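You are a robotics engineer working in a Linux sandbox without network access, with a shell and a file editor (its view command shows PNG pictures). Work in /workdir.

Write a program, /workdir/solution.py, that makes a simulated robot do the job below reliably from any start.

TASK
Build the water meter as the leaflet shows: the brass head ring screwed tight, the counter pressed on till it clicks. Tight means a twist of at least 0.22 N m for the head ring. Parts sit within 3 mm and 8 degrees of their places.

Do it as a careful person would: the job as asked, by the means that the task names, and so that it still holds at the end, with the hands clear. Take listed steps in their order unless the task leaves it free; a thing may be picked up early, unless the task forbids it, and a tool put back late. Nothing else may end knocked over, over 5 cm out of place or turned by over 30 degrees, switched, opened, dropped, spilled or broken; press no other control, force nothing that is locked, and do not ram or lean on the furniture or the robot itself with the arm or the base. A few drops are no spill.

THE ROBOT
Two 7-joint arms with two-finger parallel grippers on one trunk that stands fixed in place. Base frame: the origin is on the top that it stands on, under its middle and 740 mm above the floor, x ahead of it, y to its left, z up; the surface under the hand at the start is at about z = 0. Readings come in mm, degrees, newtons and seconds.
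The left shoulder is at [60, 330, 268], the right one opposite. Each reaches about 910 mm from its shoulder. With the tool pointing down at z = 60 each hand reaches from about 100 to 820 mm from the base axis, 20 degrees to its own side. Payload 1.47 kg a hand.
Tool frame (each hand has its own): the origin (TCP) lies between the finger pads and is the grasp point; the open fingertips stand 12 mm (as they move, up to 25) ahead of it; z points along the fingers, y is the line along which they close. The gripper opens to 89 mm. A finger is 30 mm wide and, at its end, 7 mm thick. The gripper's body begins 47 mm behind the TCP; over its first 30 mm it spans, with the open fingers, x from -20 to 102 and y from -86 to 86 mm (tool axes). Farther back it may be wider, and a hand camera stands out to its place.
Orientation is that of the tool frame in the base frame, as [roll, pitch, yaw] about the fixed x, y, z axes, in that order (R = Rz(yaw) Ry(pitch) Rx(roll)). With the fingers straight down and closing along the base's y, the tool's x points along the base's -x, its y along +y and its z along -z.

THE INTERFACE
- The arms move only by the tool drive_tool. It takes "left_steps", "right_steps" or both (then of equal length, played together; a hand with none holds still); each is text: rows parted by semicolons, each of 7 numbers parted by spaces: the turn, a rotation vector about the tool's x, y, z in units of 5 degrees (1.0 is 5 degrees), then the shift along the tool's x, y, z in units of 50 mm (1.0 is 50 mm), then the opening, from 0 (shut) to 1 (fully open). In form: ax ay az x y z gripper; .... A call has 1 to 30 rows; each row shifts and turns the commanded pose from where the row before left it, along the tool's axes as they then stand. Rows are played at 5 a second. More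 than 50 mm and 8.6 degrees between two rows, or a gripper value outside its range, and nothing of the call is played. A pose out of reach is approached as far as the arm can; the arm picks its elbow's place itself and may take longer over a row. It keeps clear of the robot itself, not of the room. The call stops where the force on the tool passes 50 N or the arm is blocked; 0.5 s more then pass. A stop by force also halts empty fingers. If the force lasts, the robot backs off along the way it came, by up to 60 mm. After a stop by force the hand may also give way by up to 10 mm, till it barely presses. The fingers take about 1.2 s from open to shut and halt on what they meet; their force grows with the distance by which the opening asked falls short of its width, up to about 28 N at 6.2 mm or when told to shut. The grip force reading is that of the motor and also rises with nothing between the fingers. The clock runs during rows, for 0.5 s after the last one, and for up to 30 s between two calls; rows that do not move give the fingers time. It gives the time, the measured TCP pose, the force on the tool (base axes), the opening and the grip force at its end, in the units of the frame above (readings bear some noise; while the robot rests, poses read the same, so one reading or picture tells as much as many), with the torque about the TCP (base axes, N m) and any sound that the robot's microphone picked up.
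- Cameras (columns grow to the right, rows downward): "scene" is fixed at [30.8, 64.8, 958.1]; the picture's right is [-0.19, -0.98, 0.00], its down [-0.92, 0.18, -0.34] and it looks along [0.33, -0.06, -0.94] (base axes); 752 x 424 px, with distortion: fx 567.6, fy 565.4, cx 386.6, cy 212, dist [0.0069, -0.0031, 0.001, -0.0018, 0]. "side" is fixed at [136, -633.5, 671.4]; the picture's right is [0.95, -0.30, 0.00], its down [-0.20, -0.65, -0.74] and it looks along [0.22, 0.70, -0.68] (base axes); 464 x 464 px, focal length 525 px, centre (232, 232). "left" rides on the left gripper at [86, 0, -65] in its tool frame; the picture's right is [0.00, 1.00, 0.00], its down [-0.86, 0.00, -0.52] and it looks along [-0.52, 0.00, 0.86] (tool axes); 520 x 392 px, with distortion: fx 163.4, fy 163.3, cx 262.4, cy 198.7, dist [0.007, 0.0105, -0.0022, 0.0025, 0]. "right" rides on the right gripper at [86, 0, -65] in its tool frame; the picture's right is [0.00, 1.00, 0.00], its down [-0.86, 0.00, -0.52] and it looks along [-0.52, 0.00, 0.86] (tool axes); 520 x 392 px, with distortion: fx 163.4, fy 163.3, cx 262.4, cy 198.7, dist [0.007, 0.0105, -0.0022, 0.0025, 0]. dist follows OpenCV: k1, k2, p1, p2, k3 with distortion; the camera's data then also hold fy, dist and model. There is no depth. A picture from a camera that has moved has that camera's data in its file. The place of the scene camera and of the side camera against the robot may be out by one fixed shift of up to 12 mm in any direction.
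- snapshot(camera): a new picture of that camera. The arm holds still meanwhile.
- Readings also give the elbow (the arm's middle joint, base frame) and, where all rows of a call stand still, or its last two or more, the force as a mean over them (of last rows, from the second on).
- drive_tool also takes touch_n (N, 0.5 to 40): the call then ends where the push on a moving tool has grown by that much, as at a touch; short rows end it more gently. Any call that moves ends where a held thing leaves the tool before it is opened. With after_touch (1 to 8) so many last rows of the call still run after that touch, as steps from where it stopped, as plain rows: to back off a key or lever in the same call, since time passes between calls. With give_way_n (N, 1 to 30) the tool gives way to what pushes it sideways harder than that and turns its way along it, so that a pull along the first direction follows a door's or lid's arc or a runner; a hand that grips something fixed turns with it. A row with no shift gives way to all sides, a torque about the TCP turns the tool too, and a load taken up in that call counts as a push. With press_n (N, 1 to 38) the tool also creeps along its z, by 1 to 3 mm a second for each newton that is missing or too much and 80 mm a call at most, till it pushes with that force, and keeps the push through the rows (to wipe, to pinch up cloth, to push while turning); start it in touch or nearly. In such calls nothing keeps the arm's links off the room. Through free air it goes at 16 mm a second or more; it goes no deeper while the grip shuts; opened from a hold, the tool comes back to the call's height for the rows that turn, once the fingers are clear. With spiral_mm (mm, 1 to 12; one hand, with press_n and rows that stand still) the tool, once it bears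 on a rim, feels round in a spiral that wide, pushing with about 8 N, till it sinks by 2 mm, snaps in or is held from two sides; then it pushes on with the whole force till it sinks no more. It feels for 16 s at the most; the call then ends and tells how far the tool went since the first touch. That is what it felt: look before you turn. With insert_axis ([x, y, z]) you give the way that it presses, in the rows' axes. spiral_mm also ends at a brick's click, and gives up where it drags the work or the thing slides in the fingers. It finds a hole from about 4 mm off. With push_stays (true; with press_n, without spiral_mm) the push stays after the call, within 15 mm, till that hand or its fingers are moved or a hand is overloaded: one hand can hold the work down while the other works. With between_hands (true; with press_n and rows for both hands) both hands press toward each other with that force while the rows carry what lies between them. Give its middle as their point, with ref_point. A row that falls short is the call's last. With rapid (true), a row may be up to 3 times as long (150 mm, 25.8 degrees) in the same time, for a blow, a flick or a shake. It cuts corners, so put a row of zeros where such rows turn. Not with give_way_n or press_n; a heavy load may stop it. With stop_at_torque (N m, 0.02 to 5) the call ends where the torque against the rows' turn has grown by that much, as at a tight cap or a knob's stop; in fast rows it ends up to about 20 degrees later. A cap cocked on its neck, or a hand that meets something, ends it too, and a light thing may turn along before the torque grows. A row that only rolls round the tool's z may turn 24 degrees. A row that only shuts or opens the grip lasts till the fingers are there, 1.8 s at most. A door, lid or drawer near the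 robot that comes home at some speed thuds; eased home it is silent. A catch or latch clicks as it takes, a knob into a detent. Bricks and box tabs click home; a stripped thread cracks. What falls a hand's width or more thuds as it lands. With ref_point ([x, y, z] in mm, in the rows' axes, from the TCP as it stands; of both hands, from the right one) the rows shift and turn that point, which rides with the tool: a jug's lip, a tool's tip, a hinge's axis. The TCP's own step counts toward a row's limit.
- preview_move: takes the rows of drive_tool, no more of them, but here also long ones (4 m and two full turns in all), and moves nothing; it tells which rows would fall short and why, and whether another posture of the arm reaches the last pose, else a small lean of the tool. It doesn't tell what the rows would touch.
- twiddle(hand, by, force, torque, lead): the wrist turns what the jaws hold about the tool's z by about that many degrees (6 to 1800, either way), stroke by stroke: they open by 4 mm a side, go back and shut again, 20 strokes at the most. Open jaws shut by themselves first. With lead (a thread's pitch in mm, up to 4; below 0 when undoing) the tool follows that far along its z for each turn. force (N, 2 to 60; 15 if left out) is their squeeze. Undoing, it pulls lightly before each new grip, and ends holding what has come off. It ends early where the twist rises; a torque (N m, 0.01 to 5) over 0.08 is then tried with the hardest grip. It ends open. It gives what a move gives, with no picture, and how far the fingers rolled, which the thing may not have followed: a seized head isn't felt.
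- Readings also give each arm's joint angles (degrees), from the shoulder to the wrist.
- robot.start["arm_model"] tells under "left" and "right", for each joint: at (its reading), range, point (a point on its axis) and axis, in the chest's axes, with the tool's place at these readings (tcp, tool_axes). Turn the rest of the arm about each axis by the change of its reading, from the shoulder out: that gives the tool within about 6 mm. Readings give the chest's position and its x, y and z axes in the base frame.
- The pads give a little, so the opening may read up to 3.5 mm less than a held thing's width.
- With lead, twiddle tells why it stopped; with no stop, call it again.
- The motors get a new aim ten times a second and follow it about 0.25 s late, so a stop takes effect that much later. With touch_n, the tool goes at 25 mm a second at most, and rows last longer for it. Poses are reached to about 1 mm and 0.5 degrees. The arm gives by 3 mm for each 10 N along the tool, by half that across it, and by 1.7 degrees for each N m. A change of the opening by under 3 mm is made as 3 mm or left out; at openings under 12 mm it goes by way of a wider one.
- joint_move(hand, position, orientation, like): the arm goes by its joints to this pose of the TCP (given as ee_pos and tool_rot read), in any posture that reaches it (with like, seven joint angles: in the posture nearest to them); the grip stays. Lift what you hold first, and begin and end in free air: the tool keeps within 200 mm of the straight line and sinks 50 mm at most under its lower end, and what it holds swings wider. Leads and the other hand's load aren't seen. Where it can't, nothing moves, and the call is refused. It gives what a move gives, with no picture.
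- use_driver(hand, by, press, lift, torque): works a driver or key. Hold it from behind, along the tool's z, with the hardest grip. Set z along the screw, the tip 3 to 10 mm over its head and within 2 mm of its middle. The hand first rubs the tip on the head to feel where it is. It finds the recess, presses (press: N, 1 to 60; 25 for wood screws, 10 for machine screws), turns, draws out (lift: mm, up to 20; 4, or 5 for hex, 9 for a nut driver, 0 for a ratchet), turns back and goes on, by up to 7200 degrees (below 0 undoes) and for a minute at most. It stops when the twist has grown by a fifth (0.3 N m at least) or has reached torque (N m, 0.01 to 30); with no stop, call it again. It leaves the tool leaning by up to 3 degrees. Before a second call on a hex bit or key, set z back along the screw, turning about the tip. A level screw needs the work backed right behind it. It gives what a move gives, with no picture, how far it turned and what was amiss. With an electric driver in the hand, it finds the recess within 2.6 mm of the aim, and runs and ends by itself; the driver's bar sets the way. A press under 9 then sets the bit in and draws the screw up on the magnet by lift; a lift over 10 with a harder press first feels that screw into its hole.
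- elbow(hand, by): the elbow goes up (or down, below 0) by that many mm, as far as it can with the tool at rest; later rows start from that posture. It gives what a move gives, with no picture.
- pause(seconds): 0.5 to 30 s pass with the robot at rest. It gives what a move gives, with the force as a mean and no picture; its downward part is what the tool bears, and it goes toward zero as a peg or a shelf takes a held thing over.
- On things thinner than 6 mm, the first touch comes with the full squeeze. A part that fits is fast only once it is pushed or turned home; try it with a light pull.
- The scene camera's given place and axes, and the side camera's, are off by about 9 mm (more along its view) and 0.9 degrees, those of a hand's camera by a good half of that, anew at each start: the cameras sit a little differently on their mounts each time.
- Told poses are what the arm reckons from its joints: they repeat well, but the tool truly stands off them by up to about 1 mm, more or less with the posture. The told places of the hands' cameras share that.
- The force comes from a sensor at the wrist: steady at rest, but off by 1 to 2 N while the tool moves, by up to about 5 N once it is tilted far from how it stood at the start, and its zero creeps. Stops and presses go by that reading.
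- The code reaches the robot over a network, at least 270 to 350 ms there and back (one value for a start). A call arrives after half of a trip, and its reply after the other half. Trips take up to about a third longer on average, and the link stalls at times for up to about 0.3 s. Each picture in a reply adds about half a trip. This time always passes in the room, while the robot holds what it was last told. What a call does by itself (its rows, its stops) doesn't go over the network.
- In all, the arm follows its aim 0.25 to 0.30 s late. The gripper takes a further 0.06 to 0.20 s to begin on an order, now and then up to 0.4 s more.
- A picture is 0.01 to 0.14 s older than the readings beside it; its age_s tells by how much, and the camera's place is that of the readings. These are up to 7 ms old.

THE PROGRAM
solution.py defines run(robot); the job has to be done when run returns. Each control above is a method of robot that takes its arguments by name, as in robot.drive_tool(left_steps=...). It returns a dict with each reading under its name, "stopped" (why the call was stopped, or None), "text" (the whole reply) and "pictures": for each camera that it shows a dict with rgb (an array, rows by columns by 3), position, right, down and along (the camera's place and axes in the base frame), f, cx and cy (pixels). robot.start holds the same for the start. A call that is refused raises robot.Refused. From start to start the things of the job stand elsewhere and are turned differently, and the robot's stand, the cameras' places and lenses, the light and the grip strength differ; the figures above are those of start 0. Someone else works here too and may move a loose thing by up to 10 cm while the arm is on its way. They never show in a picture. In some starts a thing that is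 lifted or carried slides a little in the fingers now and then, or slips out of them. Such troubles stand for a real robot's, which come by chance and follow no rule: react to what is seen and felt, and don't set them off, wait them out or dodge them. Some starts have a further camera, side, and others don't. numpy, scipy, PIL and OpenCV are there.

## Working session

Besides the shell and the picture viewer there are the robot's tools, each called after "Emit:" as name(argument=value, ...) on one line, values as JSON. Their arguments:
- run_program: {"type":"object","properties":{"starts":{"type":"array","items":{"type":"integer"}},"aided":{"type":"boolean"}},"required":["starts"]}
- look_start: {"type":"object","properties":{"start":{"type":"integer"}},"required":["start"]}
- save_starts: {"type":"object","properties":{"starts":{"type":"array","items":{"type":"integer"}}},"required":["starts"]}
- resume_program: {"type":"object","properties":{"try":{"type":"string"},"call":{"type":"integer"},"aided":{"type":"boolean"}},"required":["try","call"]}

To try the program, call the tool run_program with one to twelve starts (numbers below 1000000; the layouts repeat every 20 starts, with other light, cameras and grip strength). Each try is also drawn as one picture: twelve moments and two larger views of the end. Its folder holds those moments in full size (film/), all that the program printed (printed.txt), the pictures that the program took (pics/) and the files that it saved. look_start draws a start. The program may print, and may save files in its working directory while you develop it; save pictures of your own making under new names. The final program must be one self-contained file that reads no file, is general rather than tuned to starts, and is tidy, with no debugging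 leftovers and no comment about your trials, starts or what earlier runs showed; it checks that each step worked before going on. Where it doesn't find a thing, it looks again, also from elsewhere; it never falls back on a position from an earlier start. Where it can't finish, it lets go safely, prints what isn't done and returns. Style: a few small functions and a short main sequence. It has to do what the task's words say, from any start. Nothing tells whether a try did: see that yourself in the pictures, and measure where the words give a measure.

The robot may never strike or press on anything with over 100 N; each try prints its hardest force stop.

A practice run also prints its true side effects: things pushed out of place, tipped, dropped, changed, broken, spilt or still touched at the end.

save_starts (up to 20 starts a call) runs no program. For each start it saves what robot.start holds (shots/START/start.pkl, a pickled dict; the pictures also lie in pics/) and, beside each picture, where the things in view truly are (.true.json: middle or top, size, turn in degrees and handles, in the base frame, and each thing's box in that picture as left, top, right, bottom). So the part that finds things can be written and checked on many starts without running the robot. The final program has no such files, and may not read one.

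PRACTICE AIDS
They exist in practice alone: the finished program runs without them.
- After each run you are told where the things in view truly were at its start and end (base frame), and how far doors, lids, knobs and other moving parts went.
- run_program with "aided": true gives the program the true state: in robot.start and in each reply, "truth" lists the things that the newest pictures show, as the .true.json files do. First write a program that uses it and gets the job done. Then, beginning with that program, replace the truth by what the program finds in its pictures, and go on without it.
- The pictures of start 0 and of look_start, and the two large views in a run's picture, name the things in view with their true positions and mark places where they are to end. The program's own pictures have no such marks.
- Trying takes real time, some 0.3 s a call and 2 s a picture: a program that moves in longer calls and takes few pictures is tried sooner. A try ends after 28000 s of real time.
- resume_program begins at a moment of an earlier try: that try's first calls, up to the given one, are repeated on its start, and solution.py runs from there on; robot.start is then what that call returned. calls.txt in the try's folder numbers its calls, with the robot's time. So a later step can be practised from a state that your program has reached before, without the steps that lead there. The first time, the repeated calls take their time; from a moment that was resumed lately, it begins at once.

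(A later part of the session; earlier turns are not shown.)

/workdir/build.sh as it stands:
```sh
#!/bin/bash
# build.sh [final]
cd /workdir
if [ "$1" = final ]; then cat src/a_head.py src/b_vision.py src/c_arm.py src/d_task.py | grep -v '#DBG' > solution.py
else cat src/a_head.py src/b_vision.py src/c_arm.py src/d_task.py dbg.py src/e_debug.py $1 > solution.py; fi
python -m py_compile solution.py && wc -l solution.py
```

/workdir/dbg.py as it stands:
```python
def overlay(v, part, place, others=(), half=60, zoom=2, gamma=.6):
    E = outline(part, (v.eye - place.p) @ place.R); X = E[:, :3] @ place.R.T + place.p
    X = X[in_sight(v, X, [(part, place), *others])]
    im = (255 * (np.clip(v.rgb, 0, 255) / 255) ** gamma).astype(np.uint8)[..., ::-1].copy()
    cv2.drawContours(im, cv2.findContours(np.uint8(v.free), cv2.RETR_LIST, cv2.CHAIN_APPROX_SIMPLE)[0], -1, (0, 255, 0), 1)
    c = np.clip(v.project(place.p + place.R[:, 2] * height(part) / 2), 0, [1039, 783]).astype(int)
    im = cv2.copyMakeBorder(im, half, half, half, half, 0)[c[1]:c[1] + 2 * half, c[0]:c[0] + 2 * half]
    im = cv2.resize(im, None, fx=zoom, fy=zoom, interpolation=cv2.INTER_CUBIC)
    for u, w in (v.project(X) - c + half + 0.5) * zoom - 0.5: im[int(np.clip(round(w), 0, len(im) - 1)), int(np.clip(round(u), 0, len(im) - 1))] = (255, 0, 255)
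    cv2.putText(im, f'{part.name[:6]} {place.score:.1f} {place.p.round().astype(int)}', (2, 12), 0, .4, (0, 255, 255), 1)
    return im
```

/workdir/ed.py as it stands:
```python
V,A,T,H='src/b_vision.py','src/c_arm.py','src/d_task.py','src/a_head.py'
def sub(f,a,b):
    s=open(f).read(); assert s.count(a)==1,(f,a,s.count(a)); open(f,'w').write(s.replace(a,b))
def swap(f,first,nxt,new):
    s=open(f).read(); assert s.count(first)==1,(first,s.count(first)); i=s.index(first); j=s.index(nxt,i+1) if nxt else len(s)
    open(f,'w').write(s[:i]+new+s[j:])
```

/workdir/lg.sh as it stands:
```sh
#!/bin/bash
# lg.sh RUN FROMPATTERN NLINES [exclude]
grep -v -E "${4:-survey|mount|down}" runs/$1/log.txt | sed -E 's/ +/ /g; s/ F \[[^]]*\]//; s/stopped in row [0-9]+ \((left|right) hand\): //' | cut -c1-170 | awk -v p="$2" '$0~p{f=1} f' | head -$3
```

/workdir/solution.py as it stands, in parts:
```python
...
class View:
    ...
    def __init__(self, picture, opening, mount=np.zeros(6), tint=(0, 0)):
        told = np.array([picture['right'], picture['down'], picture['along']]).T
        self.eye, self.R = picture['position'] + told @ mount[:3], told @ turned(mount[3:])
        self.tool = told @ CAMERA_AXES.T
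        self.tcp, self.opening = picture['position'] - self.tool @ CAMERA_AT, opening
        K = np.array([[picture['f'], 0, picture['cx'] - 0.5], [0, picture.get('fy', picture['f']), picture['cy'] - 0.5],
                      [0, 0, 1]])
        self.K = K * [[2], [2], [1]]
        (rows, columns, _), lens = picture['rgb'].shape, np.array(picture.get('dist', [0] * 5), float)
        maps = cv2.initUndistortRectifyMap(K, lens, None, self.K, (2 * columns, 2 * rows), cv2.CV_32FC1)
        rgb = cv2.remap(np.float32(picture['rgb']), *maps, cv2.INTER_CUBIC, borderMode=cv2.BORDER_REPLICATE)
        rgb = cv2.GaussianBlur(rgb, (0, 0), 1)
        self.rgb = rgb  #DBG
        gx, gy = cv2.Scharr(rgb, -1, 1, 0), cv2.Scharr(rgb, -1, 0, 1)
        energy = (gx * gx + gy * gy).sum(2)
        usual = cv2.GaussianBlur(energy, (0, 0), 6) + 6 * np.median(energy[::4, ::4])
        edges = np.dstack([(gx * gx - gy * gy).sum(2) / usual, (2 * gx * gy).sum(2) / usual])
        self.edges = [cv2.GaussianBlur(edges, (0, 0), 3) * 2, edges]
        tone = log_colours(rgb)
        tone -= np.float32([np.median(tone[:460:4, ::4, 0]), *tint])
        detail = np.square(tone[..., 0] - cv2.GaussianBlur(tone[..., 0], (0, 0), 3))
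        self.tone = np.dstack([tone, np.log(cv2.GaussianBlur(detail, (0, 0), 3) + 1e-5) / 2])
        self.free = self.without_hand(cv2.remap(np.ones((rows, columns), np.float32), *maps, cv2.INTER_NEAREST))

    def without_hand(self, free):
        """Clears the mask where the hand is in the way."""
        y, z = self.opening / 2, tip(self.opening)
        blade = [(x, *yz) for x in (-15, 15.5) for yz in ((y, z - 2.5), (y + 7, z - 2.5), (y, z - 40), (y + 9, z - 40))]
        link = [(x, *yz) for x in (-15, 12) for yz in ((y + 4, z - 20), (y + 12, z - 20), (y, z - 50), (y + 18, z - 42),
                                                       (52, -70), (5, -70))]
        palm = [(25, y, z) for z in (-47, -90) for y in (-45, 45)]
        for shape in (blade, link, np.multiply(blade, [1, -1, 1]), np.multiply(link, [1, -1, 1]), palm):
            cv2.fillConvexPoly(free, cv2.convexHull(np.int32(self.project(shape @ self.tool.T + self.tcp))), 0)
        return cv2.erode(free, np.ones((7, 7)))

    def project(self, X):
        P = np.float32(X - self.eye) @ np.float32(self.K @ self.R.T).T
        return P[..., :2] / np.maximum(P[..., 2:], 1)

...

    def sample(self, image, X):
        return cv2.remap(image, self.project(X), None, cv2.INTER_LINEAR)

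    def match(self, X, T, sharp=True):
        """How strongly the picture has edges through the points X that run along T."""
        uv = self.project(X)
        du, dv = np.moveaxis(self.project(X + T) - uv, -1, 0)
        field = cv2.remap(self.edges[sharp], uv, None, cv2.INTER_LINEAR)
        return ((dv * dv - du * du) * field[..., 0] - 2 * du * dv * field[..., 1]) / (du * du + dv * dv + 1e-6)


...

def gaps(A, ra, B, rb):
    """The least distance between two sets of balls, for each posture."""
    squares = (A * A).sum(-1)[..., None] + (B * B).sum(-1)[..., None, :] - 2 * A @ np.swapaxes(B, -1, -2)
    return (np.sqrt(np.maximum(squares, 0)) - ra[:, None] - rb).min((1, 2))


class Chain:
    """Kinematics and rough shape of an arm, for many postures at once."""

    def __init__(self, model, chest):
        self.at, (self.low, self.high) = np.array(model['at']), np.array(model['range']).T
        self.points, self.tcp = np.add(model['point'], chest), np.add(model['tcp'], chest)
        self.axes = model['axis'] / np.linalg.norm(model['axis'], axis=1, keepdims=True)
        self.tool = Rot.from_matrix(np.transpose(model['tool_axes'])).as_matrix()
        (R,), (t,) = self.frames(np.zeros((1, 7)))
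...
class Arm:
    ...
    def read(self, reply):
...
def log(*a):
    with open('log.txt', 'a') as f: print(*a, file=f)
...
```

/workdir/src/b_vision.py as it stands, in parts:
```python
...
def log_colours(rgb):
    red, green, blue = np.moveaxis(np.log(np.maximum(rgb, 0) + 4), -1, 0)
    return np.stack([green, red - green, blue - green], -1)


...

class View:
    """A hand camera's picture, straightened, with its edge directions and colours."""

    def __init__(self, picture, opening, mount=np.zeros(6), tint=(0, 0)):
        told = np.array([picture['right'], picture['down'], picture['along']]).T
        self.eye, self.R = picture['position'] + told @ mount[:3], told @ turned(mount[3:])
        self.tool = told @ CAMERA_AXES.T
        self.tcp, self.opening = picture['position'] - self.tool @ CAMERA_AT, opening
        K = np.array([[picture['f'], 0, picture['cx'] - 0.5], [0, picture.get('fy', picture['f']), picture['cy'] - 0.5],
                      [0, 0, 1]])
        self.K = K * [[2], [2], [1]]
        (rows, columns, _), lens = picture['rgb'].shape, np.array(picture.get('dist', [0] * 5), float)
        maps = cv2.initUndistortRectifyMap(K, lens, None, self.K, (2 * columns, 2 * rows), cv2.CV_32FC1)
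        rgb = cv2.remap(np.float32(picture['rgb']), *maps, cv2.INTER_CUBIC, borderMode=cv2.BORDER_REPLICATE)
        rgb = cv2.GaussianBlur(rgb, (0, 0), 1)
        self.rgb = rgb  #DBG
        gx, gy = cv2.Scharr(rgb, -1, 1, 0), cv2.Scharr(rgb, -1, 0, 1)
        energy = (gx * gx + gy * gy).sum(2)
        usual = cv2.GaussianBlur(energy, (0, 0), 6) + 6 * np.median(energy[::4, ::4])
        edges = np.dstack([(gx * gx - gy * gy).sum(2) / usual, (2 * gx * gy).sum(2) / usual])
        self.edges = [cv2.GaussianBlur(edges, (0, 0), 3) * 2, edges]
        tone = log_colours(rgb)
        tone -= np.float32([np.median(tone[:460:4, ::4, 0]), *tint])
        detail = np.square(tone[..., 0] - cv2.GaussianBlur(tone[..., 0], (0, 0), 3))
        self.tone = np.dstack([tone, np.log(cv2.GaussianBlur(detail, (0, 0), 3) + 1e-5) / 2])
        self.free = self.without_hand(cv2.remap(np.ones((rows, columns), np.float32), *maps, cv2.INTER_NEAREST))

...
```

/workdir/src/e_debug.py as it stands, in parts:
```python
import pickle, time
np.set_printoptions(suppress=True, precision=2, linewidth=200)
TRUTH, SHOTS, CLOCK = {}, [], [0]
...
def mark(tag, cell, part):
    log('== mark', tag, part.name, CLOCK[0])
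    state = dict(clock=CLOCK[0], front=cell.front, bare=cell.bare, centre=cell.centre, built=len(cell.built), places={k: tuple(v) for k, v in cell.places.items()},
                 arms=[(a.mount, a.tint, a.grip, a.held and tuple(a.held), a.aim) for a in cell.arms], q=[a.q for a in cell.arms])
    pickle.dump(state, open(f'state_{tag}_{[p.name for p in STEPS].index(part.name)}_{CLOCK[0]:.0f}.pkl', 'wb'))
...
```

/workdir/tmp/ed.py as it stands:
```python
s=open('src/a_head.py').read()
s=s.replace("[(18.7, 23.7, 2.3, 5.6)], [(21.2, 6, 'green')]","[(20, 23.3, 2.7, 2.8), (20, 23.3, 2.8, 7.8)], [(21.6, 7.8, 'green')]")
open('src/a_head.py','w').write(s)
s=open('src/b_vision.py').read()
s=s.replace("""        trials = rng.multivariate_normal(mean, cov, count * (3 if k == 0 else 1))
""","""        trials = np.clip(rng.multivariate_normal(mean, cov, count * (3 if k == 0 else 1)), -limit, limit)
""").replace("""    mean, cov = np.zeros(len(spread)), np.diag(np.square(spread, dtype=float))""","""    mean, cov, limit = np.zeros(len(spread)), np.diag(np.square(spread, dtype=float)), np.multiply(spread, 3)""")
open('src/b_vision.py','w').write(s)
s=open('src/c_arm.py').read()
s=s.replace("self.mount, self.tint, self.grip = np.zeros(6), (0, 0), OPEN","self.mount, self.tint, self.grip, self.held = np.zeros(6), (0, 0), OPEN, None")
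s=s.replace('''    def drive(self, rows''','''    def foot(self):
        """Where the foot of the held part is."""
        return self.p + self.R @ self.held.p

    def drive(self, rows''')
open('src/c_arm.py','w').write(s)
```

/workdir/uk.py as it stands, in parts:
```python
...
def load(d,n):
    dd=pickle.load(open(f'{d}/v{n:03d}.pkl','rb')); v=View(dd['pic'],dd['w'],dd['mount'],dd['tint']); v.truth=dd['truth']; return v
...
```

```bash
cd /workdir && cp -r src tmp/src_bak9 && cat > e1.py <<'EOF'
from ed import *
sub(V,"        self.edges = [cv2.GaussianBlur(edges, (0, 0), 3) * 2, edges]\n","        self.edges = [cv2.GaussianBlur(edges, (0, 0), 3)[::2, ::2] * 2, edges]\n")
sub(V,"        self.tone = np.dstack([tone, np.log(cv2.GaussianBlur(detail, (0, 0), 3) + 1e-5) / 2])\n",
      "        self.tone = np.dstack([tone, np.log(cv2.GaussianBlur(detail, (0, 0), 3) + 1e-5) / 2])[::2, ::2].copy()\n")
sub(V,"        return cv2.erode(free, np.ones((7, 7)))\n","        return cv2.erode(free, np.ones((7, 7)))[::2, ::2].copy()\n")
sub(V,'''    def sample(self, image, X):
        return cv2.remap(image, self.project(X), None, cv2.INTER_LINEAR)
''','''    def sample(self, image, X):
        """The values at the points X in one of the images that are kept at half size."""
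        return cv2.remap(image, self.project(X) / 2, None, cv2.INTER_LINEAR)
''')
sub(V,"        field = cv2.remap(self.edges[sharp], uv, None, cv2.INTER_LINEAR)\n","        field = cv2.remap(self.edges[sharp], uv if sharp else uv / 2, None, cv2.INTER_LINEAR)\n")
swap(A,"def gaps(A, ra, B, rb):","class Chain:",'''def gaps(A, ra, B, rb):
    """The least distance between two sets of balls, for each posture."""
    return np.min([(np.linalg.norm(B - A[:, i, None], axis=-1) - rb).min(1) - ra[i] for i in range(len(ra))], 0)


''')
EOF
python e1.py; grep -n "\.tone\|\.free\|\.edges" src/*.py dbg.py | cut -c1-150; ./build.sh final; python vc.py solution.py; cat > vd.py <<'EOF'
import numpy as np,time
def g1(A, ra, B, rb):
    squares = (A * A).sum(-1)[..., None] + (B * B).sum(-1)[..., None, :] - 2 * A @ np.swapaxes(B, -1, -2)
    return (np.sqrt(np.maximum(squares, 0)) - ra[:, None] - rb).min((1, 2))
def g2(A, ra, B, rb):
    return np.min([(np.linalg.norm(B - A[:, i, None], axis=-1) - rb).min(1) - ra[i] for i in range(len(ra))], 0)
from scipy.spatial.distance import cdist
def g3(A, ra, B, rb):
    return np.array([(cdist(a, b) - rb - ra[:, None]).min() for a, b in zip(A, np.broadcast_to(B, (len(A), len(rb), 3)))])
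for n,a,b,per in ((1080,50,130,0),(30,50,130,0),(1080,15,20,1),(30,15,20,1)):
    A=np.random.rand(n,a,3)*100;B=np.random.rand(*([n]*per),b,3)*100;ra=np.random.rand(a);rb=np.random.rand(b)
    for g in (g1,g2,g3):
        t=time.process_time(); [g(A,ra,B,rb) for _ in range(5)]; print(n,a,b,g.__name__,round((time.process_time()-t)*200,2),'ms',np.abs(g(A,ra,B,rb)-g1(A,ra,B,rb)).max())
EOF
python vd.py
```

```text
src/b_vision.py:58:        self.edges = [cv2.GaussianBlur(edges, (0, 0), 3)[::2, ::2] * 2, edges]
src/b_vision.py:62:        self.tone = np.dstack([tone, np.log(cv2.GaussianBlur(detail, (0, 0), 3) + 1e-5) / 2])[::2, ::2].copy()
src/b_vision.py:63:        self.free = self.without_hand(cv2.remap(np.ones((rows, columns), np.float32), *maps, cv2.INTER_NEAREST))
src/b_vision.py:92:        field = cv2.remap(self.edges[sharp], uv if sharp else uv / 2, None, cv2.INTER_LINEAR)
src/b_vision.py:158:    seen = view.sample(view.free, X[None])[0] > 0.5
src/b_vision.py:181:        hues = [likeness(view.sample(view.tone, S @ Rt + p[:, None]), colour).mean(1) for S, colour in spots]
src/b_vision.py:212:        hue = likeness(view.sample(view.tone, grid + UP * z), colour) * view.sample(view.free, grid + UP * z)
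src/b_vision.py:253:        shading = cv2.resize(view.sample(view.tone, X)[..., 0], (3, 3), interpolation=cv2.INTER_AREA).std()
src/b_vision.py:266:            shown = view.sample(view.free, rims(part)[None] @ place.R.T + place.p).mean()
src/d_task.py:128:    busy = np.linalg.norm(view.sample(view.edges[0], X), axis=-1) + 1 - view.sample(view.free, X)
src/d_task.py:140:        arm = cell.free_arm(spot)
src/d_task.py:196:    return np.linalg.norm(view.sample(view.edges[0], X), axis=-1).mean(1)
src/d_task.py:535:        arm = cell.free_arm(cell.places[part.name].p)
dbg.py:5:    cv2.drawContours(im, cv2.findContours(np.uint8(v.free), cv2.RETR_LIST, cv2.CHAIN_APPROX_SIMPLE)[0], -1, (0, 255, 0), 1)
1258 solution.py
python 11 MB now; peak 12 MB 0.0 s
numpy,cv2 43 MB now; peak 43 MB 0.2 s
imports 83 MB now; peak 83 MB 0.5 s
8
views 236 MB now; peak 267 MB 1.8 s
body [328.  -23.1   3. ] 1.76 239 MB now; peak 267 MB 3.8 s
strainer basket [166.5 310.7   3. ] 1.96 239 MB now; peak 267 MB 7.2 s
measuring chamber [359.2 208.1   3. ] 1.60 239 MB now; peak 267 MB 9.0 s
impeller [180.7 230.9   3. ] 1.64 239 MB now; peak 267 MB 12.3 s
chamber cover [288.8 139.1   3. ] 3.23 239 MB now; peak 267 MB 14.9 s
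sealing ring [  86.8 -180.3    3. ] 2.20 241 MB now; peak 267 MB 16.0 s
head ring [ 282.2 -302.4    3. ] 2.05 241 MB now; peak 267 MB 17.8 s
counter [ 334.1 -368.2    3. ] 1.67 241 MB now; peak 267 MB 21.0 s
sealing ring [  83.6 -185.3   -1.4] 2.32 242 MB now; peak 267 MB 52.5 s
1080 50 130 g1 61.38 ms 0.0
1080 50 130 g2 289.93 ms 4.28834745491713e-12
1080 50 130 g3 33.12 ms 4.28834745491713e-12
30 50 130 g1 1.08 ms 0.0
30 50 130 g2 5.91 ms 9.379164112033322e-13
30 50 130 g3 0.94 ms 9.379164112033322e-13
1080 15 20 g1 4.24 ms 0.0
1080 15 20 g2 9.44 ms 1.0969003483296547e-12
1080 15 20 g3 8.58 ms 1.0969003483296547e-12
30 15 20 g1 0.1 ms 0.0
30 15 20 g2 0.4 ms 3.3717473257866004e-13
30 15 20 g3 0.28 ms 3.3717473257866004e-13
```

```bash
cd /workdir && cat > e1.py <<'EOF'
from ed import *
swap(A,"def gaps(A, ra, B, rb):","class Chain:",'''def gaps(A, ra, B, rb):
    """The least distance between two sets of balls, for each posture."""
    B = np.broadcast_to(B, (len(A), len(rb), 3))
    return np.array([(cdist(a, b) - ra[:, None] - rb).min() for a, b in zip(A, B)])


''')
swap(V,"        gx, gy = cv2.Scharr(rgb","        self.free = self.without_hand",'''        edges = edge_field(rgb)
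        self.edges, self.tone = [cv2.GaussianBlur(edges, (0, 0), 3)[::2, ::2] * 2, edges], tone_field(rgb, tint)
''')
sub(V,"class View:",'''def edge_field(rgb):
    """The direction of the edge at each pixel, as a doubled angle, and its strength against the surroundings."""
    gx, gy = cv2.Scharr(rgb, -1, 1, 0), cv2.Scharr(rgb, -1, 0, 1)
    xx, yy, xy = (np.einsum('ijk,ijk->ij', a, b) for a, b in ((gx, gx), (gy, gy), (gx, gy)))
    usual = cv2.GaussianBlur(xx + yy, (0, 0), 6) + 6 * np.median((xx + yy)[::4, ::4])
    return np.dstack([(xx - yy) / usual, 2 * xy / usual])


def tone_field(rgb, tint):
    """Brightness, tint and local contrast against the table's, at half size."""
    tone = log_colours(rgb)
    tone -= np.float32([np.median(tone[:460:4, ::4, 0]), *tint])
    detail = np.square(tone[..., 0] - cv2.GaussianBlur(tone[..., 0], (0, 0), 3))
    return np.dstack([tone[::2, ::2], np.log(cv2.GaussianBlur(detail, (0, 0), 3)[::2, ::2] + 1e-5) / 2])


class View:''')
s=open('dbg.py').read().replace("np.uint8(v.free)","np.uint8(cv2.resize(v.free, None, fx=2, fy=2))").replace("np.clip(v.rgb, 0, 255)","v.rgb"); open('dbg.py','w').write(s)
sub(V,"self.rgb = rgb  #DBG","self.rgb = np.uint8(np.clip(rgb, 0, 255))  #DBG")
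s=open('src/e_debug.py').read().replace("log('== mark', tag, part.name, CLOCK[0])","log('== mark', tag, part.name, CLOCK[0], 'MB', resource.getrusage(0).ru_maxrss // 1024)").replace("import pickle, time","import pickle, time, resource"); open('src/e_debug.py','w').write(s)
EOF
python e1.py; sed -n '/^class View/,/def without_hand/p' src/b_vision.py; ./build.sh final; python vc.py solution.py
```

```text
class View:
    """A hand camera's picture, straightened, with its edge directions and colours."""

    def __init__(self, picture, opening, mount=np.zeros(6), tint=(0, 0)):
        told = np.array([picture['right'], picture['down'], picture['along']]).T
        self.eye, self.R = picture['position'] + told @ mount[:3], told @ turned(mount[3:])
        self.tool = told @ CAMERA_AXES.T
        self.tcp, self.opening = picture['position'] - self.tool @ CAMERA_AT, opening
        K = np.array([[picture['f'], 0, picture['cx'] - 0.5], [0, picture.get('fy', picture['f']), picture['cy'] - 0.5],
                      [0, 0, 1]])
        self.K = K * [[2], [2], [1]]
        (rows, columns, _), lens = picture['rgb'].shape, np.array(picture.get('dist', [0] * 5), float)
        maps = cv2.initUndistortRectifyMap(K, lens, None, self.K, (2 * columns, 2 * rows), cv2.CV_32FC1)
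        rgb = cv2.remap(np.float32(picture['rgb']), *maps, cv2.INTER_CUBIC, borderMode=cv2.BORDER_REPLICATE)
        rgb = cv2.GaussianBlur(rgb, (0, 0), 1)
        self.rgb = np.uint8(np.clip(rgb, 0, 255))  #DBG
        edges = edge_field(rgb)
        self.edges, self.tone = [cv2.GaussianBlur(edges, (0, 0), 3)[::2, ::2] * 2, edges], tone_field(rgb, tint)
        self.free = self.without_hand(cv2.remap(np.ones((rows, columns), np.float32), *maps, cv2.INTER_NEAREST))

    def without_hand(self, free):
1268 solution.py
python 12 MB now; peak 12 MB 0.0 s
numpy,cv2 43 MB now; peak 43 MB 0.2 s
imports 83 MB now; peak 83 MB 0.5 s
8
views 244 MB now; peak 243 MB 1.4 s
body [328.  -23.1   3. ] 1.76 246 MB now; peak 246 MB 3.6 s
strainer basket [166.5 310.7   3. ] 1.96 246 MB now; peak 246 MB 7.0 s
measuring chamber [359.2 208.1   3. ] 1.60 246 MB now; peak 246 MB 8.7 s
impeller [180.7 230.9   3. ] 1.64 246 MB now; peak 246 MB 11.8 s
chamber cover [288.8 139.1   3. ] 3.23 246 MB now; peak 246 MB 14.5 s
sealing ring [  86.8 -180.3    3. ] 2.20 246 MB now; peak 246 MB 15.6 s
head ring [ 282.2 -302.4    3. ] 2.05 246 MB now; peak 246 MB 17.5 s
counter [ 334.1 -368.2    3. ] 1.67 246 MB now; peak 246 MB 20.7 s
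sealing ring [  83.6 -185.3   -1.4] 2.32 247 MB now; peak 246 MB 51.6 s
```

```bash
cd /workdir && ./lg.sh 102_start204 "mark build impeller" 22; python - <<'EOF'
import pickle,glob
for f in sorted(glob.glob('/workdir/runs/102_start204/v*.pkl')):
    t=pickle.load(open(f,'rb'))['truth'].get('impeller')
    if t: print(f[-8:-4],t['centre'],t['tilt'],end='; ')
EOF
rm -rf runs/0[0-7]*/v*.pkl; ./build.sh
```

```text
== mark build impeller 351.2
v017 find impeller q 1.71 p [-21.1 203.8 3. ] t 0 err [-1.1 1.8 2.4] tt 0
approach left tried 6 trouble 834.0 1245.0 price 633.0 [ 0. -0. -1.] [ -0. -0. -24.89] room [27.84] [ 79. -16. 36. 149. -167. -46. 65.] 74.0
v019 level impeller q 2.06 p [-19.8 202.9 0.2] t 0 err [ 0.2 0.9 -0.4] tt 0 [2.07 2.05] 1.0
v020 level impeller q 2.04 p [-19.8 202.9 0.1] t 0 err [ 0.2 0.9 -0.5] tt 0 [2.07 2.05 1.98] 0.99
== mark grip impeller 402.6
no route 0
 posture [ 22. 4. -16. -0. -8. 1. 11.] 1.0
 posture [12. 5. -6. -0. -5. 2. 7.] 0.0
v021 same impeller q 1.29 p [237.3 12.9 78.9] t 0 err [ 0.3 -0.1 0.3] tt 0
v021 slid impeller q 1.32 p [238. 12.2 80.1] t 0 err [ 1.1 -0.8 1.5] tt 0
v021 meter body q 1.32 p [267.7 -13. 0. ] t 0 err [ 0.7 -0. 0. ] tt 0
== mark lower impeller 469.4
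 miss 43.2
 * 475.4 left [268. -12.9 88.9] w 10.8 "touch
 miss 0.2
 miss 0.2
 true release ([268.0, -13.0, 50.0], [26.0, 73.0], 0) tcp [268. -12.9 89. ] w 10.8 23.2
v022 seated impeller q 0.71 p [268.2 -12.8 27.3] t 0 err [0.2 0.2 0.7] tt 0
== mark fasten impeller 484.0
== mark build chamber cover 484.0
v023 find chamber c q 2.37 p [300.2 122.9 3. ] t 0 err [ 0.2 -1.1 -1.9] tt 0
v001 [-20.0, 202.0, 24.0] 0; v002 [-20.0, 202.0, 24.0] 0; v003 [-20.0, 202.0, 24.0] 0; v004 [-20.0, 202.0, 24.0] 0; v005 [-20.0, 202.0, 24.0] 0; v006 [-20.0, 202.0, 24.0] 0; v007 [-20.0, 202.0, 24.0] 0; v008 [-20.0, 202.0, 24.0] 0; v009 [-20.0, 202.0, 24.0] 0; v010 [-20.0, 202.0, 24.0] 0; v011 [-20.0, 202.0, 24.0] 0; v012 [-20.0, 202.0, 24.0] 0; v013 [-20.0, 202.0, 24.0] 0; v014 [-20.0, 202.0, 24.0] 0; v015 [-20.0, 202.0, 24.0] 0; v016 [-20.0, 202.0, 24.0] 0; v017 [-20.0, 202.0, 24.0] 0; v018 [-20.0, 202.0, 24.0] 0; v019 [-20.0, 202.0, 24.0] 0; v020 [-20.0, 202.0, 24.0] 0; v021 [237.0, 13.0, 102.0] 0; v022 [268.0, -13.0, 50.0] 0; v023 [268.0, -13.0, 50.0] 0; v024 [268.0, -13.0, 50.0] 0; v025 [268.0, -13.0, 50.0] 0; v026 [268.0, -13.0, 50.0] 0; v027 [268.0, -13.0, 50.0] 0; v028 [268.0, -13.0, 50.0] 0; v029 [268.0, -13.0, 50.0] 0; v030 [268.0, -13.0, 50.0] 0; v031 [268.0, -13.0, 50.0] 0; v032 [268.0, -13.0, 50.0] 0; v033 [268.0, -13.0, 50.0] 0; v034 [267.0, -15.0, 50.0] 0; v035 [267.0, -15.0, 50.0] 0; v036 [267.0, -15.0, 50.0] 0; v037 [267.0, -15.0, 50.0] 0; v038 [267.0, -15.0, 50.0] 0; v039 [267.0, -15.0, 50.0] 0; v040 [267.0, -15.0, 50.0] 0; v041 [266.0, -14.0, 50.0] 1; v042 [266.0, -14.0, 50.0] 1; v043 [266.0, -14.0, 50.0] 1; v044 [266.0, -14.0, 50.0] 1; v045 [266.0, -14.0, 50.0] 1; v046 [266.0, -14.0, 50.0] 1; v047 [266.0, -14.0, 50.0] 1; v048 [266.0, -14.0, 50.0] 1; v049 [266.0, -14.0, 50.0] 1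; 1360 solution.py
```

Emit:
run_program(starts=[219,215,236,205,101,103,106,109,114,115,118,210], aided=true)

```text
start 219: the program ran to its end; ended at 991 s after 515 calls; force stops 0; side effects: none; picture: runs/103_start219/film.png
truly, at the start (base frame, mm): water meter body middle [326.0, -20.0, 22.0], turned 147.0 degrees; strainer basket middle [164.0, 310.0, 22.0], turned 145.0 degrees; measuring chamber middle [359.0, 215.0, 21.0], turned -7.0 degrees; impeller middle [178.0, 231.0, 29.0], turned 24.0 degrees; chamber cover middle [285.0, 139.0, 18.0], turned 84.0 degrees; sealing ring middle [76.0, -188.0, 4.0], turned 31.0 degrees; head ring middle [284.0, -301.0, 22.0], turned -85.0 degrees; counter middle [337.0, -367.0, 17.0], turned -86.0 degrees; water meter leaflet middle [569.0, -122.0, 133.0], turned -89.0 degrees; meter head tray middle [311.0, -281.0, 6.0], turned -81.0 degrees; meter insert tray middle [236.0, 217.0, 6.0], turned -94.0 degrees
truly, at the end (base frame, mm): water meter body middle [326.0, -20.0, 22.0], turned 147.0 degrees; strainer basket middle [326.0, -20.0, 36.0], turned -147.0 degrees; measuring chamber middle [327.0, -19.0, 42.0], turned -20.0 degrees; impeller middle [326.0, -20.0, 50.0], turned -31.0 degrees; chamber cover middle [326.0, -20.0, 70.0], turned 121.0 degrees; sealing ring middle [327.0, -20.0, 48.0], turned -36.0 degrees; head ring middle [326.0, -20.0, 54.0], turned -149.0 degrees; counter middle [326.0, -20.0, 83.0], turned -36.0 degrees; meter head tray middle [311.0, -281.0, 6.0], turned -81.0 degrees; meter insert tray middle [236.0, 217.0, 6.0], turned -94.0 degrees
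Setback: the sealing ring slipped out.
Setback: the sealing ring slipped out.
The meter is built.

start 215: the program ran to its end; ended at 1466 s after 761 calls; force stops 0; side effects: none; picture: runs/103_start215/film.png
truly, at the start (base frame, mm): water meter body middle [342.0, -32.0, 22.0], turned -29.0 degrees; strainer basket middle [103.0, 179.0, 17.0], turned 121.0 degrees; measuring chamber middle [315.0, 324.0, 26.0], turned -21.0 degrees; impeller middle [282.0, 239.0, 29.0], turned 80.0 degrees; chamber cover middle [317.0, 131.0, 18.0], turned 51.0 degrees; sealing ring middle [144.0, -231.0, 4.0], turned 143.0 degrees; head ring middle [393.0, -229.0, 22.0], turned 79.0 degrees; counter middle [314.0, -230.0, 17.0], turned -70.0 degrees; meter insert tray middle [334.0, 235.0, 6.0], turned -85.0 degrees; water meter leaflet middle [580.0, -30.0, 133.0], turned -92.0 degrees; meter head tray middle [320.0, -260.0, 6.0], turned -90.0 degrees
truly, at the end (base frame, mm): water meter body middle [342.0, -32.0, 22.0], turned -29.0 degrees; strainer basket middle [342.0, -32.0, 36.0], turned 119.0 degrees; measuring chamber middle [341.0, -32.0, 42.0], turned 13.0 degrees; impeller middle [341.0, -32.0, 50.0], turned 54.0 degrees; chamber cover middle [341.0, -32.0, 70.0], turned 46.0 degrees; sealing ring middle [341.0, -32.0, 48.0], turned 68.0 degrees; head ring middle [342.0, -32.0, 54.0], turned 125.0 degrees; counter middle [341.0, -32.0, 83.0], turned -109.0 degrees; meter head tray middle [320.0, -260.0, 6.0], turned -90.0 degrees; meter insert tray middle [334.0, 235.0, 6.0], turned -85.0 degrees
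Setback: the strainer basket slipped out.
Setback: the chamber cover has moved.
Setback: the counter slipped out.
The meter is built.

start 236: the program ran to its end; ended at 857 s after 439 calls; force stops 0; side effects: none; picture: runs/103_start236/film.png
truly, at the start (base frame, mm): water meter body middle [228.0, -64.0, 22.0], turned -80.0 degrees; strainer basket middle [121.0, 173.0, 17.0], turned -99.0 degrees; measuring chamber middle [362.0, 243.0, 26.0], turned -165.0 degrees; impeller middle [221.0, 234.0, 29.0], turned -159.0 degrees; chamber cover middle [376.0, 144.0, 18.0], turned -83.0 degrees; sealing ring middle [199.0, -326.0, 9.0], turned -55.0 degrees; head ring middle [286.0, -220.0, 22.0], turned 92.0 degrees; counter middle [348.0, -384.0, 17.0], turned 50.0 degrees; water meter leaflet middle [567.0, -123.0, 133.0], turned -93.0 degrees; meter insert tray middle [296.0, 185.0, 6.0], turned -79.0 degrees; meter head tray middle [262.0, -314.0, 6.0], turned -81.0 degrees
truly, at the end (base frame, mm): water meter body middle [228.0, -63.0, 22.0], turned -80.0 degrees; strainer basket middle [229.0, -63.0, 36.0], turned -130.0 degrees; measuring chamber middle [229.0, -62.0, 42.0], turned 145.0 degrees; impeller middle [229.0, -62.0, 50.0], turned -91.0 degrees; chamber cover middle [229.0, -63.0, 70.0], turned -60.0 degrees; sealing ring middle [228.0, -64.0, 48.0], turned -100.0 degrees; head ring middle [228.0, -63.0, 54.0], turned 137.0 degrees; counter middle [229.0, -63.0, 83.0], turned 90.0 degrees; meter head tray middle [262.0, -314.0, 6.0], turned -81.0 degrees; meter insert tray middle [296.0, 185.0, 6.0], turned -79.0 degrees
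The meter is built.

start 205: the program ran to its end; ended at 752 s after 398 calls; force stops 0; side effects: none; picture: runs/103_start205/film.png
truly, at the start (base frame, mm): water meter body middle [267.0, -72.0, 22.0], turned -34.0 degrees; strainer basket middle [129.0, 239.0, 17.0], turned -65.0 degrees; measuring chamber middle [281.0, 209.0, 26.0], turned -171.0 degrees; impeller middle [227.0, 238.0, 29.0], turned -73.0 degrees; chamber cover middle [312.0, 134.0, 18.0], turned 110.0 degrees; sealing ring middle [161.0, -328.0, 9.0], turned -107.0 degrees; head ring middle [242.0, -224.0, 22.0], turned 109.0 degrees; counter middle [279.0, -381.0, 17.0], turned 77.0 degrees; water meter leaflet middle [553.0, -119.0, 133.0], turned -94.0 degrees; meter insert tray middle [286.0, 162.0, 6.0], turned -89.0 degrees; meter head tray middle [241.0, -313.0, 6.0], turned -93.0 degrees
truly, at the end (base frame, mm): water meter body middle [267.0, -72.0, 22.0], turned -34.0 degrees; strainer basket middle [266.0, -72.0, 36.0], turned 126.0 degrees; measuring chamber middle [267.0, -72.0, 42.0], turned 151.0 degrees; impeller middle [266.0, -73.0, 50.0], turned -17.0 degrees; chamber cover middle [266.0, -72.0, 70.0], turned 63.0 degrees; sealing ring middle [266.0, -72.0, 48.0], turned -172.0 degrees; head ring middle [267.0, -72.0, 54.0], turned 135.0 degrees; counter middle [266.0, -72.0, 83.0], turned 140.0 degrees; meter head tray middle [241.0, -313.0, 6.0], turned -93.0 degrees; meter insert tray middle [286.0, 162.0, 6.0], turned -89.0 degrees
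The meter is built.

start 101: the program ran to its end; ended at 1141 s after 601 calls; force stops 0; side effects: none; picture: runs/103_start101/film.png
truly, at the start (base frame, mm): water meter body middle [256.0, 232.0, 22.0], turned 167.0 degrees; strainer basket middle [62.0, 460.0, 17.0], turned -57.0 degrees; measuring chamber middle [290.0, 374.0, 26.0], turned -134.0 degrees; impeller middle [182.0, 406.0, 29.0], turned 47.0 degrees; chamber cover middle [411.0, 353.0, 13.0], turned 132.0 degrees; sealing ring middle [220.0, 9.0, 9.0], turned 20.0 degrees; head ring middle [299.0, -141.0, 22.0], turned 161.0 degrees; counter middle [377.0, -123.0, 17.0], turned 27.0 degrees; water meter leaflet middle [562.0, 254.0, 133.0], turned -93.0 degrees; meter insert tray middle [270.0, 470.0, 6.0], turned -90.0 degrees; meter head tray middle [289.0, -55.0, 6.0], turned -81.0 degrees
truly, at the end (base frame, mm): water meter body middle [255.0, 232.0, 22.0], turned 167.0 degrees; strainer basket middle [256.0, 232.0, 36.0], turned -117.0 degrees; measuring chamber middle [255.0, 232.0, 42.0], turned -31.0 degrees; impeller middle [255.0, 232.0, 50.0], turned 58.0 degrees; chamber cover middle [256.0, 232.0, 70.0], turned -98.0 degrees; sealing ring middle [256.0, 231.0, 48.0], turned 100.0 degrees; head ring middle [255.0, 232.0, 54.0], turned 160.0 degrees; counter middle [256.0, 232.0, 83.0], turned -23.0 degrees; meter insert tray middle [270.0, 470.0, 6.0], turned -90.0 degrees; water meter leaflet middle [562.0, 254.0, 133.0], turned -93.0 degrees
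Setback: the measuring chamber slipped out.
Setback: the sealing ring has moved.
Setback: the head ring slipped out.
The meter is built.

start 103: the program ran to its end; ended at 784 s after 415 calls; force stops 0; side effects: none; picture: runs/103_start103/film.png
truly, at the start (base frame, mm): water meter body middle [353.0, -117.0, 22.0], turned -163.0 degrees; strainer basket middle [279.0, 51.0, 22.0], turned -88.0 degrees; measuring chamber middle [340.0, 121.0, 26.0], turned -20.0 degrees; impeller middle [119.0, 46.0, 24.0], turned -71.0 degrees; chamber cover middle [393.0, 5.0, 18.0], turned -138.0 degrees; sealing ring middle [255.0, -316.0, 9.0], turned -55.0 degrees; head ring middle [375.0, -395.0, 22.0], turned -26.0 degrees; counter middle [294.0, -438.0, 17.0], turned -49.0 degrees; meter insert tray middle [325.0, 107.0, 6.0], turned -88.0 degrees; water meter leaflet middle [615.0, -216.0, 133.0], turned -88.0 degrees; meter head tray middle [313.0, -386.0, 6.0], turned -91.0 degrees
truly, at the end (base frame, mm): water meter body middle [353.0, -117.0, 22.0], turned -163.0 degrees; strainer basket middle [352.0, -117.0, 36.0], turned -109.0 degrees; measuring chamber middle [352.0, -117.0, 42.0], turned -71.0 degrees; impeller middle [352.0, -118.0, 50.0], turned -130.0 degrees; chamber cover middle [352.0, -117.0, 70.0], turned -178.0 degrees; sealing ring middle [352.0, -117.0, 48.0], turned -127.0 degrees; head ring middle [353.0, -117.0, 54.0], turned -4.0 degrees; counter middle [352.0, -117.0, 83.0], turned 1.0 degrees; meter head tray middle [313.0, -386.0, 6.0], turned -91.0 degrees
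Setback: the measuring chamber slipped out.
The meter is built.

start 106: the program ran to its end; ended at 1294 s after 652 calls; force stops 0; side effects: none; picture: runs/103_start106/film.png
truly, at the start (base frame, mm): water meter body middle [200.0, -50.0, 22.0], turned -172.0 degrees; strainer basket middle [38.0, 195.0, 17.0], turned -140.0 degrees; measuring chamber middle [302.0, 303.0, 26.0], turned 110.0 degrees; impeller middle [231.0, 215.0, 29.0], turned 13.0 degrees; chamber cover middle [336.0, 214.0, 18.0], turned -166.0 degrees; sealing ring middle [34.0, -219.0, 4.0], turned -31.0 degrees; head ring middle [321.0, -209.0, 22.0], turned -88.0 degrees; counter middle [218.0, -174.0, 17.0], turned 136.0 degrees; water meter leaflet middle [572.0, 13.0, 133.0], turned -89.0 degrees; meter insert tray middle [295.0, 207.0, 6.0], turned -83.0 degrees; meter head tray middle [278.0, -260.0, 6.0], turned -88.0 degrees
truly, at the end (base frame, mm): water meter body middle [201.0, -50.0, 22.0], turned -172.0 degrees; strainer basket middle [201.0, -50.0, 36.0], turned -133.0 degrees; measuring chamber middle [201.0, -51.0, 42.0], turned 40.0 degrees; impeller middle [201.0, -51.0, 50.0], turned 7.0 degrees; chamber cover middle [201.0, -51.0, 70.0], turned -121.0 degrees; sealing ring middle [201.0, -50.0, 48.0], turned -96.0 degrees; head ring middle [201.0, -50.0, 54.0], turned -16.0 degrees; counter middle [201.0, -51.0, 83.0], turned -174.0 degrees; meter head tray middle [278.0, -260.0, 6.0], turned -88.0 degrees; meter insert tray middle [295.0, 207.0, 6.0], turned -83.0 degrees
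Setback: the fingers met something on the way to the strainer basket.
Setback: the strainer basket slipped out.
Setback: the strainer basket slipped out.
The meter is built.

start 109: the program ran to its end; ended at 1260 s after 705 calls; force stops 0; side effects: none; picture: runs/103_start109/film.png
truly, at the start (base frame, mm): water meter body middle [262.0, -160.0, 22.0], turned -179.0 degrees; strainer basket middle [81.0, 108.0, 17.0], turned 79.0 degrees; measuring chamber middle [220.0, 69.0, 26.0], turned 15.0 degrees; impeller middle [173.0, 37.0, 29.0], turned 81.0 degrees; chamber cover middle [284.0, 15.0, 18.0], turned -132.0 degrees; sealing ring middle [56.0, -421.0, 4.0], turned 45.0 degrees; head ring middle [297.0, -463.0, 22.0], turned 103.0 degrees; counter middle [246.0, -379.0, 17.0], turned -112.0 degrees; water meter leaflet middle [515.0, -164.0, 133.0], turned -89.0 degrees; meter insert tray middle [210.0, 38.0, 6.0], turned -90.0 degrees; meter head tray middle [237.0, -449.0, 6.0], turned -95.0 degrees
truly, at the end (base frame, mm): water meter body middle [262.0, -160.0, 22.0], turned -179.0 degrees; strainer basket middle [263.0, -160.0, 36.0], turned -110.0 degrees; measuring chamber middle [263.0, -160.0, 42.0], turned 15.0 degrees; impeller middle [263.0, -160.0, 50.0], turned 41.0 degrees; chamber cover middle [263.0, -161.0, 70.0], turned 165.0 degrees; sealing ring middle [262.0, -160.0, 48.0], turned 142.0 degrees; head ring middle [262.0, -160.0, 54.0], turned 98.0 degrees; counter middle [263.0, -161.0, 83.0], turned -42.0 degrees; meter head tray middle [237.0, -449.0, 6.0], turned -95.0 degrees; water meter leaflet middle [515.0, -164.0, 133.0], turned -89.0 degrees
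Setback: the impeller slipped out.
Setback: the head ring has moved.
Setback: the head ring slipped out.
Setback: the head ring slipped out.
Setback: the head ring slipped out.
The meter is built.

start 114: the program ran to its end; ended at 802 s after 419 calls; force stops 0; side effects: none; picture: runs/103_start114/film.png
truly, at the start (base frame, mm): water meter body middle [283.0, -121.0, 22.0], turned 146.0 degrees; strainer basket middle [49.0, 81.0, 17.0], turned 10.0 degrees; measuring chamber middle [265.0, 44.0, 26.0], turned -172.0 degrees; impeller middle [230.0, 210.0, 29.0], turned -90.0 degrees; chamber cover middle [272.0, 141.0, 18.0], turned -115.0 degrees; sealing ring middle [184.0, -364.0, 9.0], turned -118.0 degrees; head ring middle [298.0, -381.0, 22.0], turned 166.0 degrees; counter middle [314.0, -463.0, 17.0], turned -61.0 degrees; meter insert tray middle [296.0, 128.0, 6.0], turned -96.0 degrees; water meter leaflet middle [565.0, -146.0, 133.0], turned -89.0 degrees; meter head tray middle [243.0, -370.0, 6.0], turned -88.0 degrees
truly, at the end (base frame, mm): water meter body middle [283.0, -121.0, 22.0], turned 146.0 degrees; strainer basket middle [282.0, -121.0, 36.0], turned -160.0 degrees; measuring chamber middle [282.0, -121.0, 42.0], turned -169.0 degrees; impeller middle [282.0, -121.0, 50.0], turned -113.0 degrees; chamber cover middle [282.0, -120.0, 70.0], turned -135.0 degrees; sealing ring middle [282.0, -121.0, 48.0], turned -170.0 degrees; head ring middle [283.0, -121.0, 54.0], turned -128.0 degrees; counter middle [282.0, -120.0, 83.0], turned -31.0 degrees; meter head tray middle [243.0, -370.0, 6.0], turned -88.0 degrees
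The meter is built.

start 115: the program ran to its end; ended at 919 s after 471 calls; force stops 0; side effects: none; picture: runs/103_start115/film.png
truly, at the start (base frame, mm): water meter body middle [342.0, -32.0, 22.0], turned -29.0 degrees; strainer basket middle [103.0, 179.0, 17.0], turned 121.0 degrees; measuring chamber middle [315.0, 324.0, 26.0], turned -21.0 degrees; impeller middle [282.0, 239.0, 29.0], turned 80.0 degrees; chamber cover middle [317.0, 131.0, 18.0], turned 51.0 degrees; sealing ring middle [144.0, -231.0, 4.0], turned 143.0 degrees; head ring middle [393.0, -229.0, 22.0], turned 79.0 degrees; counter middle [314.0, -230.0, 17.0], turned -70.0 degrees; water meter leaflet middle [580.0, -30.0, 133.0], turned -92.0 degrees; meter head tray middle [320.0, -260.0, 6.0], turned -90.0 degrees; meter insert tray middle [334.0, 235.0, 6.0], turned -85.0 degrees
truly, at the end (base frame, mm): water meter body middle [342.0, -32.0, 22.0], turned -29.0 degrees; strainer basket middle [342.0, -33.0, 36.0], turned 63.0 degrees; measuring chamber middle [343.0, -33.0, 42.0], turned -78.0 degrees; impeller middle [343.0, -33.0, 50.0], turned 41.0 degrees; chamber cover middle [342.0, -32.0, 70.0], turned 43.0 degrees; sealing ring middle [342.0, -32.0, 48.0], turned 15.0 degrees; head ring middle [342.0, -32.0, 54.0], turned 112.0 degrees; counter middle [342.0, -32.0, 83.0], turned -31.0 degrees; meter head tray middle [320.0, -260.0, 6.0], turned -90.0 degrees; meter insert tray middle [334.0, 235.0, 6.0], turned -85.0 degrees
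Setback: the chamber cover slipped out.
Setback: the chamber cover slipped out.
The meter is built.

start 118: the program ran to its end; ended at 972 s after 497 calls; force stops 0; side effects: none; picture: runs/103_start118/film.png
truly, at the start (base frame, mm): water meter body middle [193.0, -70.0, 22.0], turned 115.0 degrees; strainer basket middle [94.0, 116.0, 17.0], turned -28.0 degrees; measuring chamber middle [314.0, 240.0, 26.0], turned 178.0 degrees; impeller middle [222.0, 172.0, 29.0], turned 20.0 degrees; chamber cover middle [385.0, 39.0, 13.0], turned -164.0 degrees; sealing ring middle [211.0, -286.0, 9.0], turned -82.0 degrees; head ring middle [302.0, -278.0, 22.0], turned -82.0 degrees; counter middle [301.0, -353.0, 17.0], turned -107.0 degrees; water meter leaflet middle [540.0, -15.0, 133.0], turned -88.0 degrees; meter insert tray middle [294.0, 197.0, 6.0], turned -95.0 degrees; meter head tray middle [266.0, -334.0, 6.0], turned -82.0 degrees
truly, at the end (base frame, mm): water meter body middle [193.0, -70.0, 22.0], turned 115.0 degrees; strainer basket middle [194.0, -70.0, 36.0], turned 113.0 degrees; measuring chamber middle [193.0, -69.0, 42.0], turned 138.0 degrees; impeller middle [194.0, -69.0, 50.0], turned -16.0 degrees; chamber cover middle [193.0, -69.0, 70.0], turned 146.0 degrees; sealing ring middle [193.0, -69.0, 48.0], turned -49.0 degrees; head ring middle [193.0, -70.0, 54.0], turned -44.0 degrees; counter middle [193.0, -69.0, 83.0], turned 10.0 degrees; meter head tray middle [266.0, -334.0, 6.0], turned -82.0 degrees; meter insert tray middle [294.0, 197.0, 6.0], turned -95.0 degrees
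Setback: the sealing ring slipped out.
Setback: the head ring slipped out.
The meter is built.

start 210: the program ran to its end; ended at 1005 s after 524 calls; force stops 0; side effects: none; picture: runs/103_start210/film.png
truly, at the start (base frame, mm): water meter body middle [279.0, -126.0, 22.0], turned 33.0 degrees; strainer basket middle [112.0, 88.0, 17.0], turned -54.0 degrees; measuring chamber middle [345.0, 196.0, 26.0], turned -2.0 degrees; impeller middle [266.0, 161.0, 29.0], turned -161.0 degrees; chamber cover middle [430.0, 51.0, 18.0], turned 33.0 degrees; sealing ring middle [162.0, -324.0, 4.0], turned 46.0 degrees; head ring middle [417.0, -474.0, 22.0], turned -58.0 degrees; counter middle [310.0, -351.0, 17.0], turned 67.0 degrees; water meter leaflet middle [592.0, -17.0, 133.0], turned -92.0 degrees; meter insert tray middle [336.0, 146.0, 6.0], turned -85.0 degrees; meter head tray middle [346.0, -391.0, 6.0], turned -84.0 degrees
truly, at the end (base frame, mm): water meter body middle [279.0, -126.0, 22.0], turned 33.0 degrees; strainer basket middle [279.0, -127.0, 36.0], turned -33.0 degrees; measuring chamber middle [278.0, -127.0, 42.0], turned -42.0 degrees; impeller middle [279.0, -128.0, 50.0], turned 151.0 degrees; chamber cover middle [279.0, -127.0, 70.0], turned 24.0 degrees; sealing ring middle [279.0, -127.0, 48.0], turned -35.0 degrees; head ring middle [279.0, -126.0, 54.0], turned -52.0 degrees; counter middle [279.0, -127.0, 83.0], turned 87.0 degrees; meter head tray middle [346.0, -391.0, 6.0], turned -84.0 degrees; meter insert tray middle [336.0, 146.0, 6.0], turned -85.0 degrees
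Setback: the strainer basket has moved.
Setback: the measuring chamber slipped out.
Setback: the sealing ring has shifted in the fingers.
The meter is built.
```

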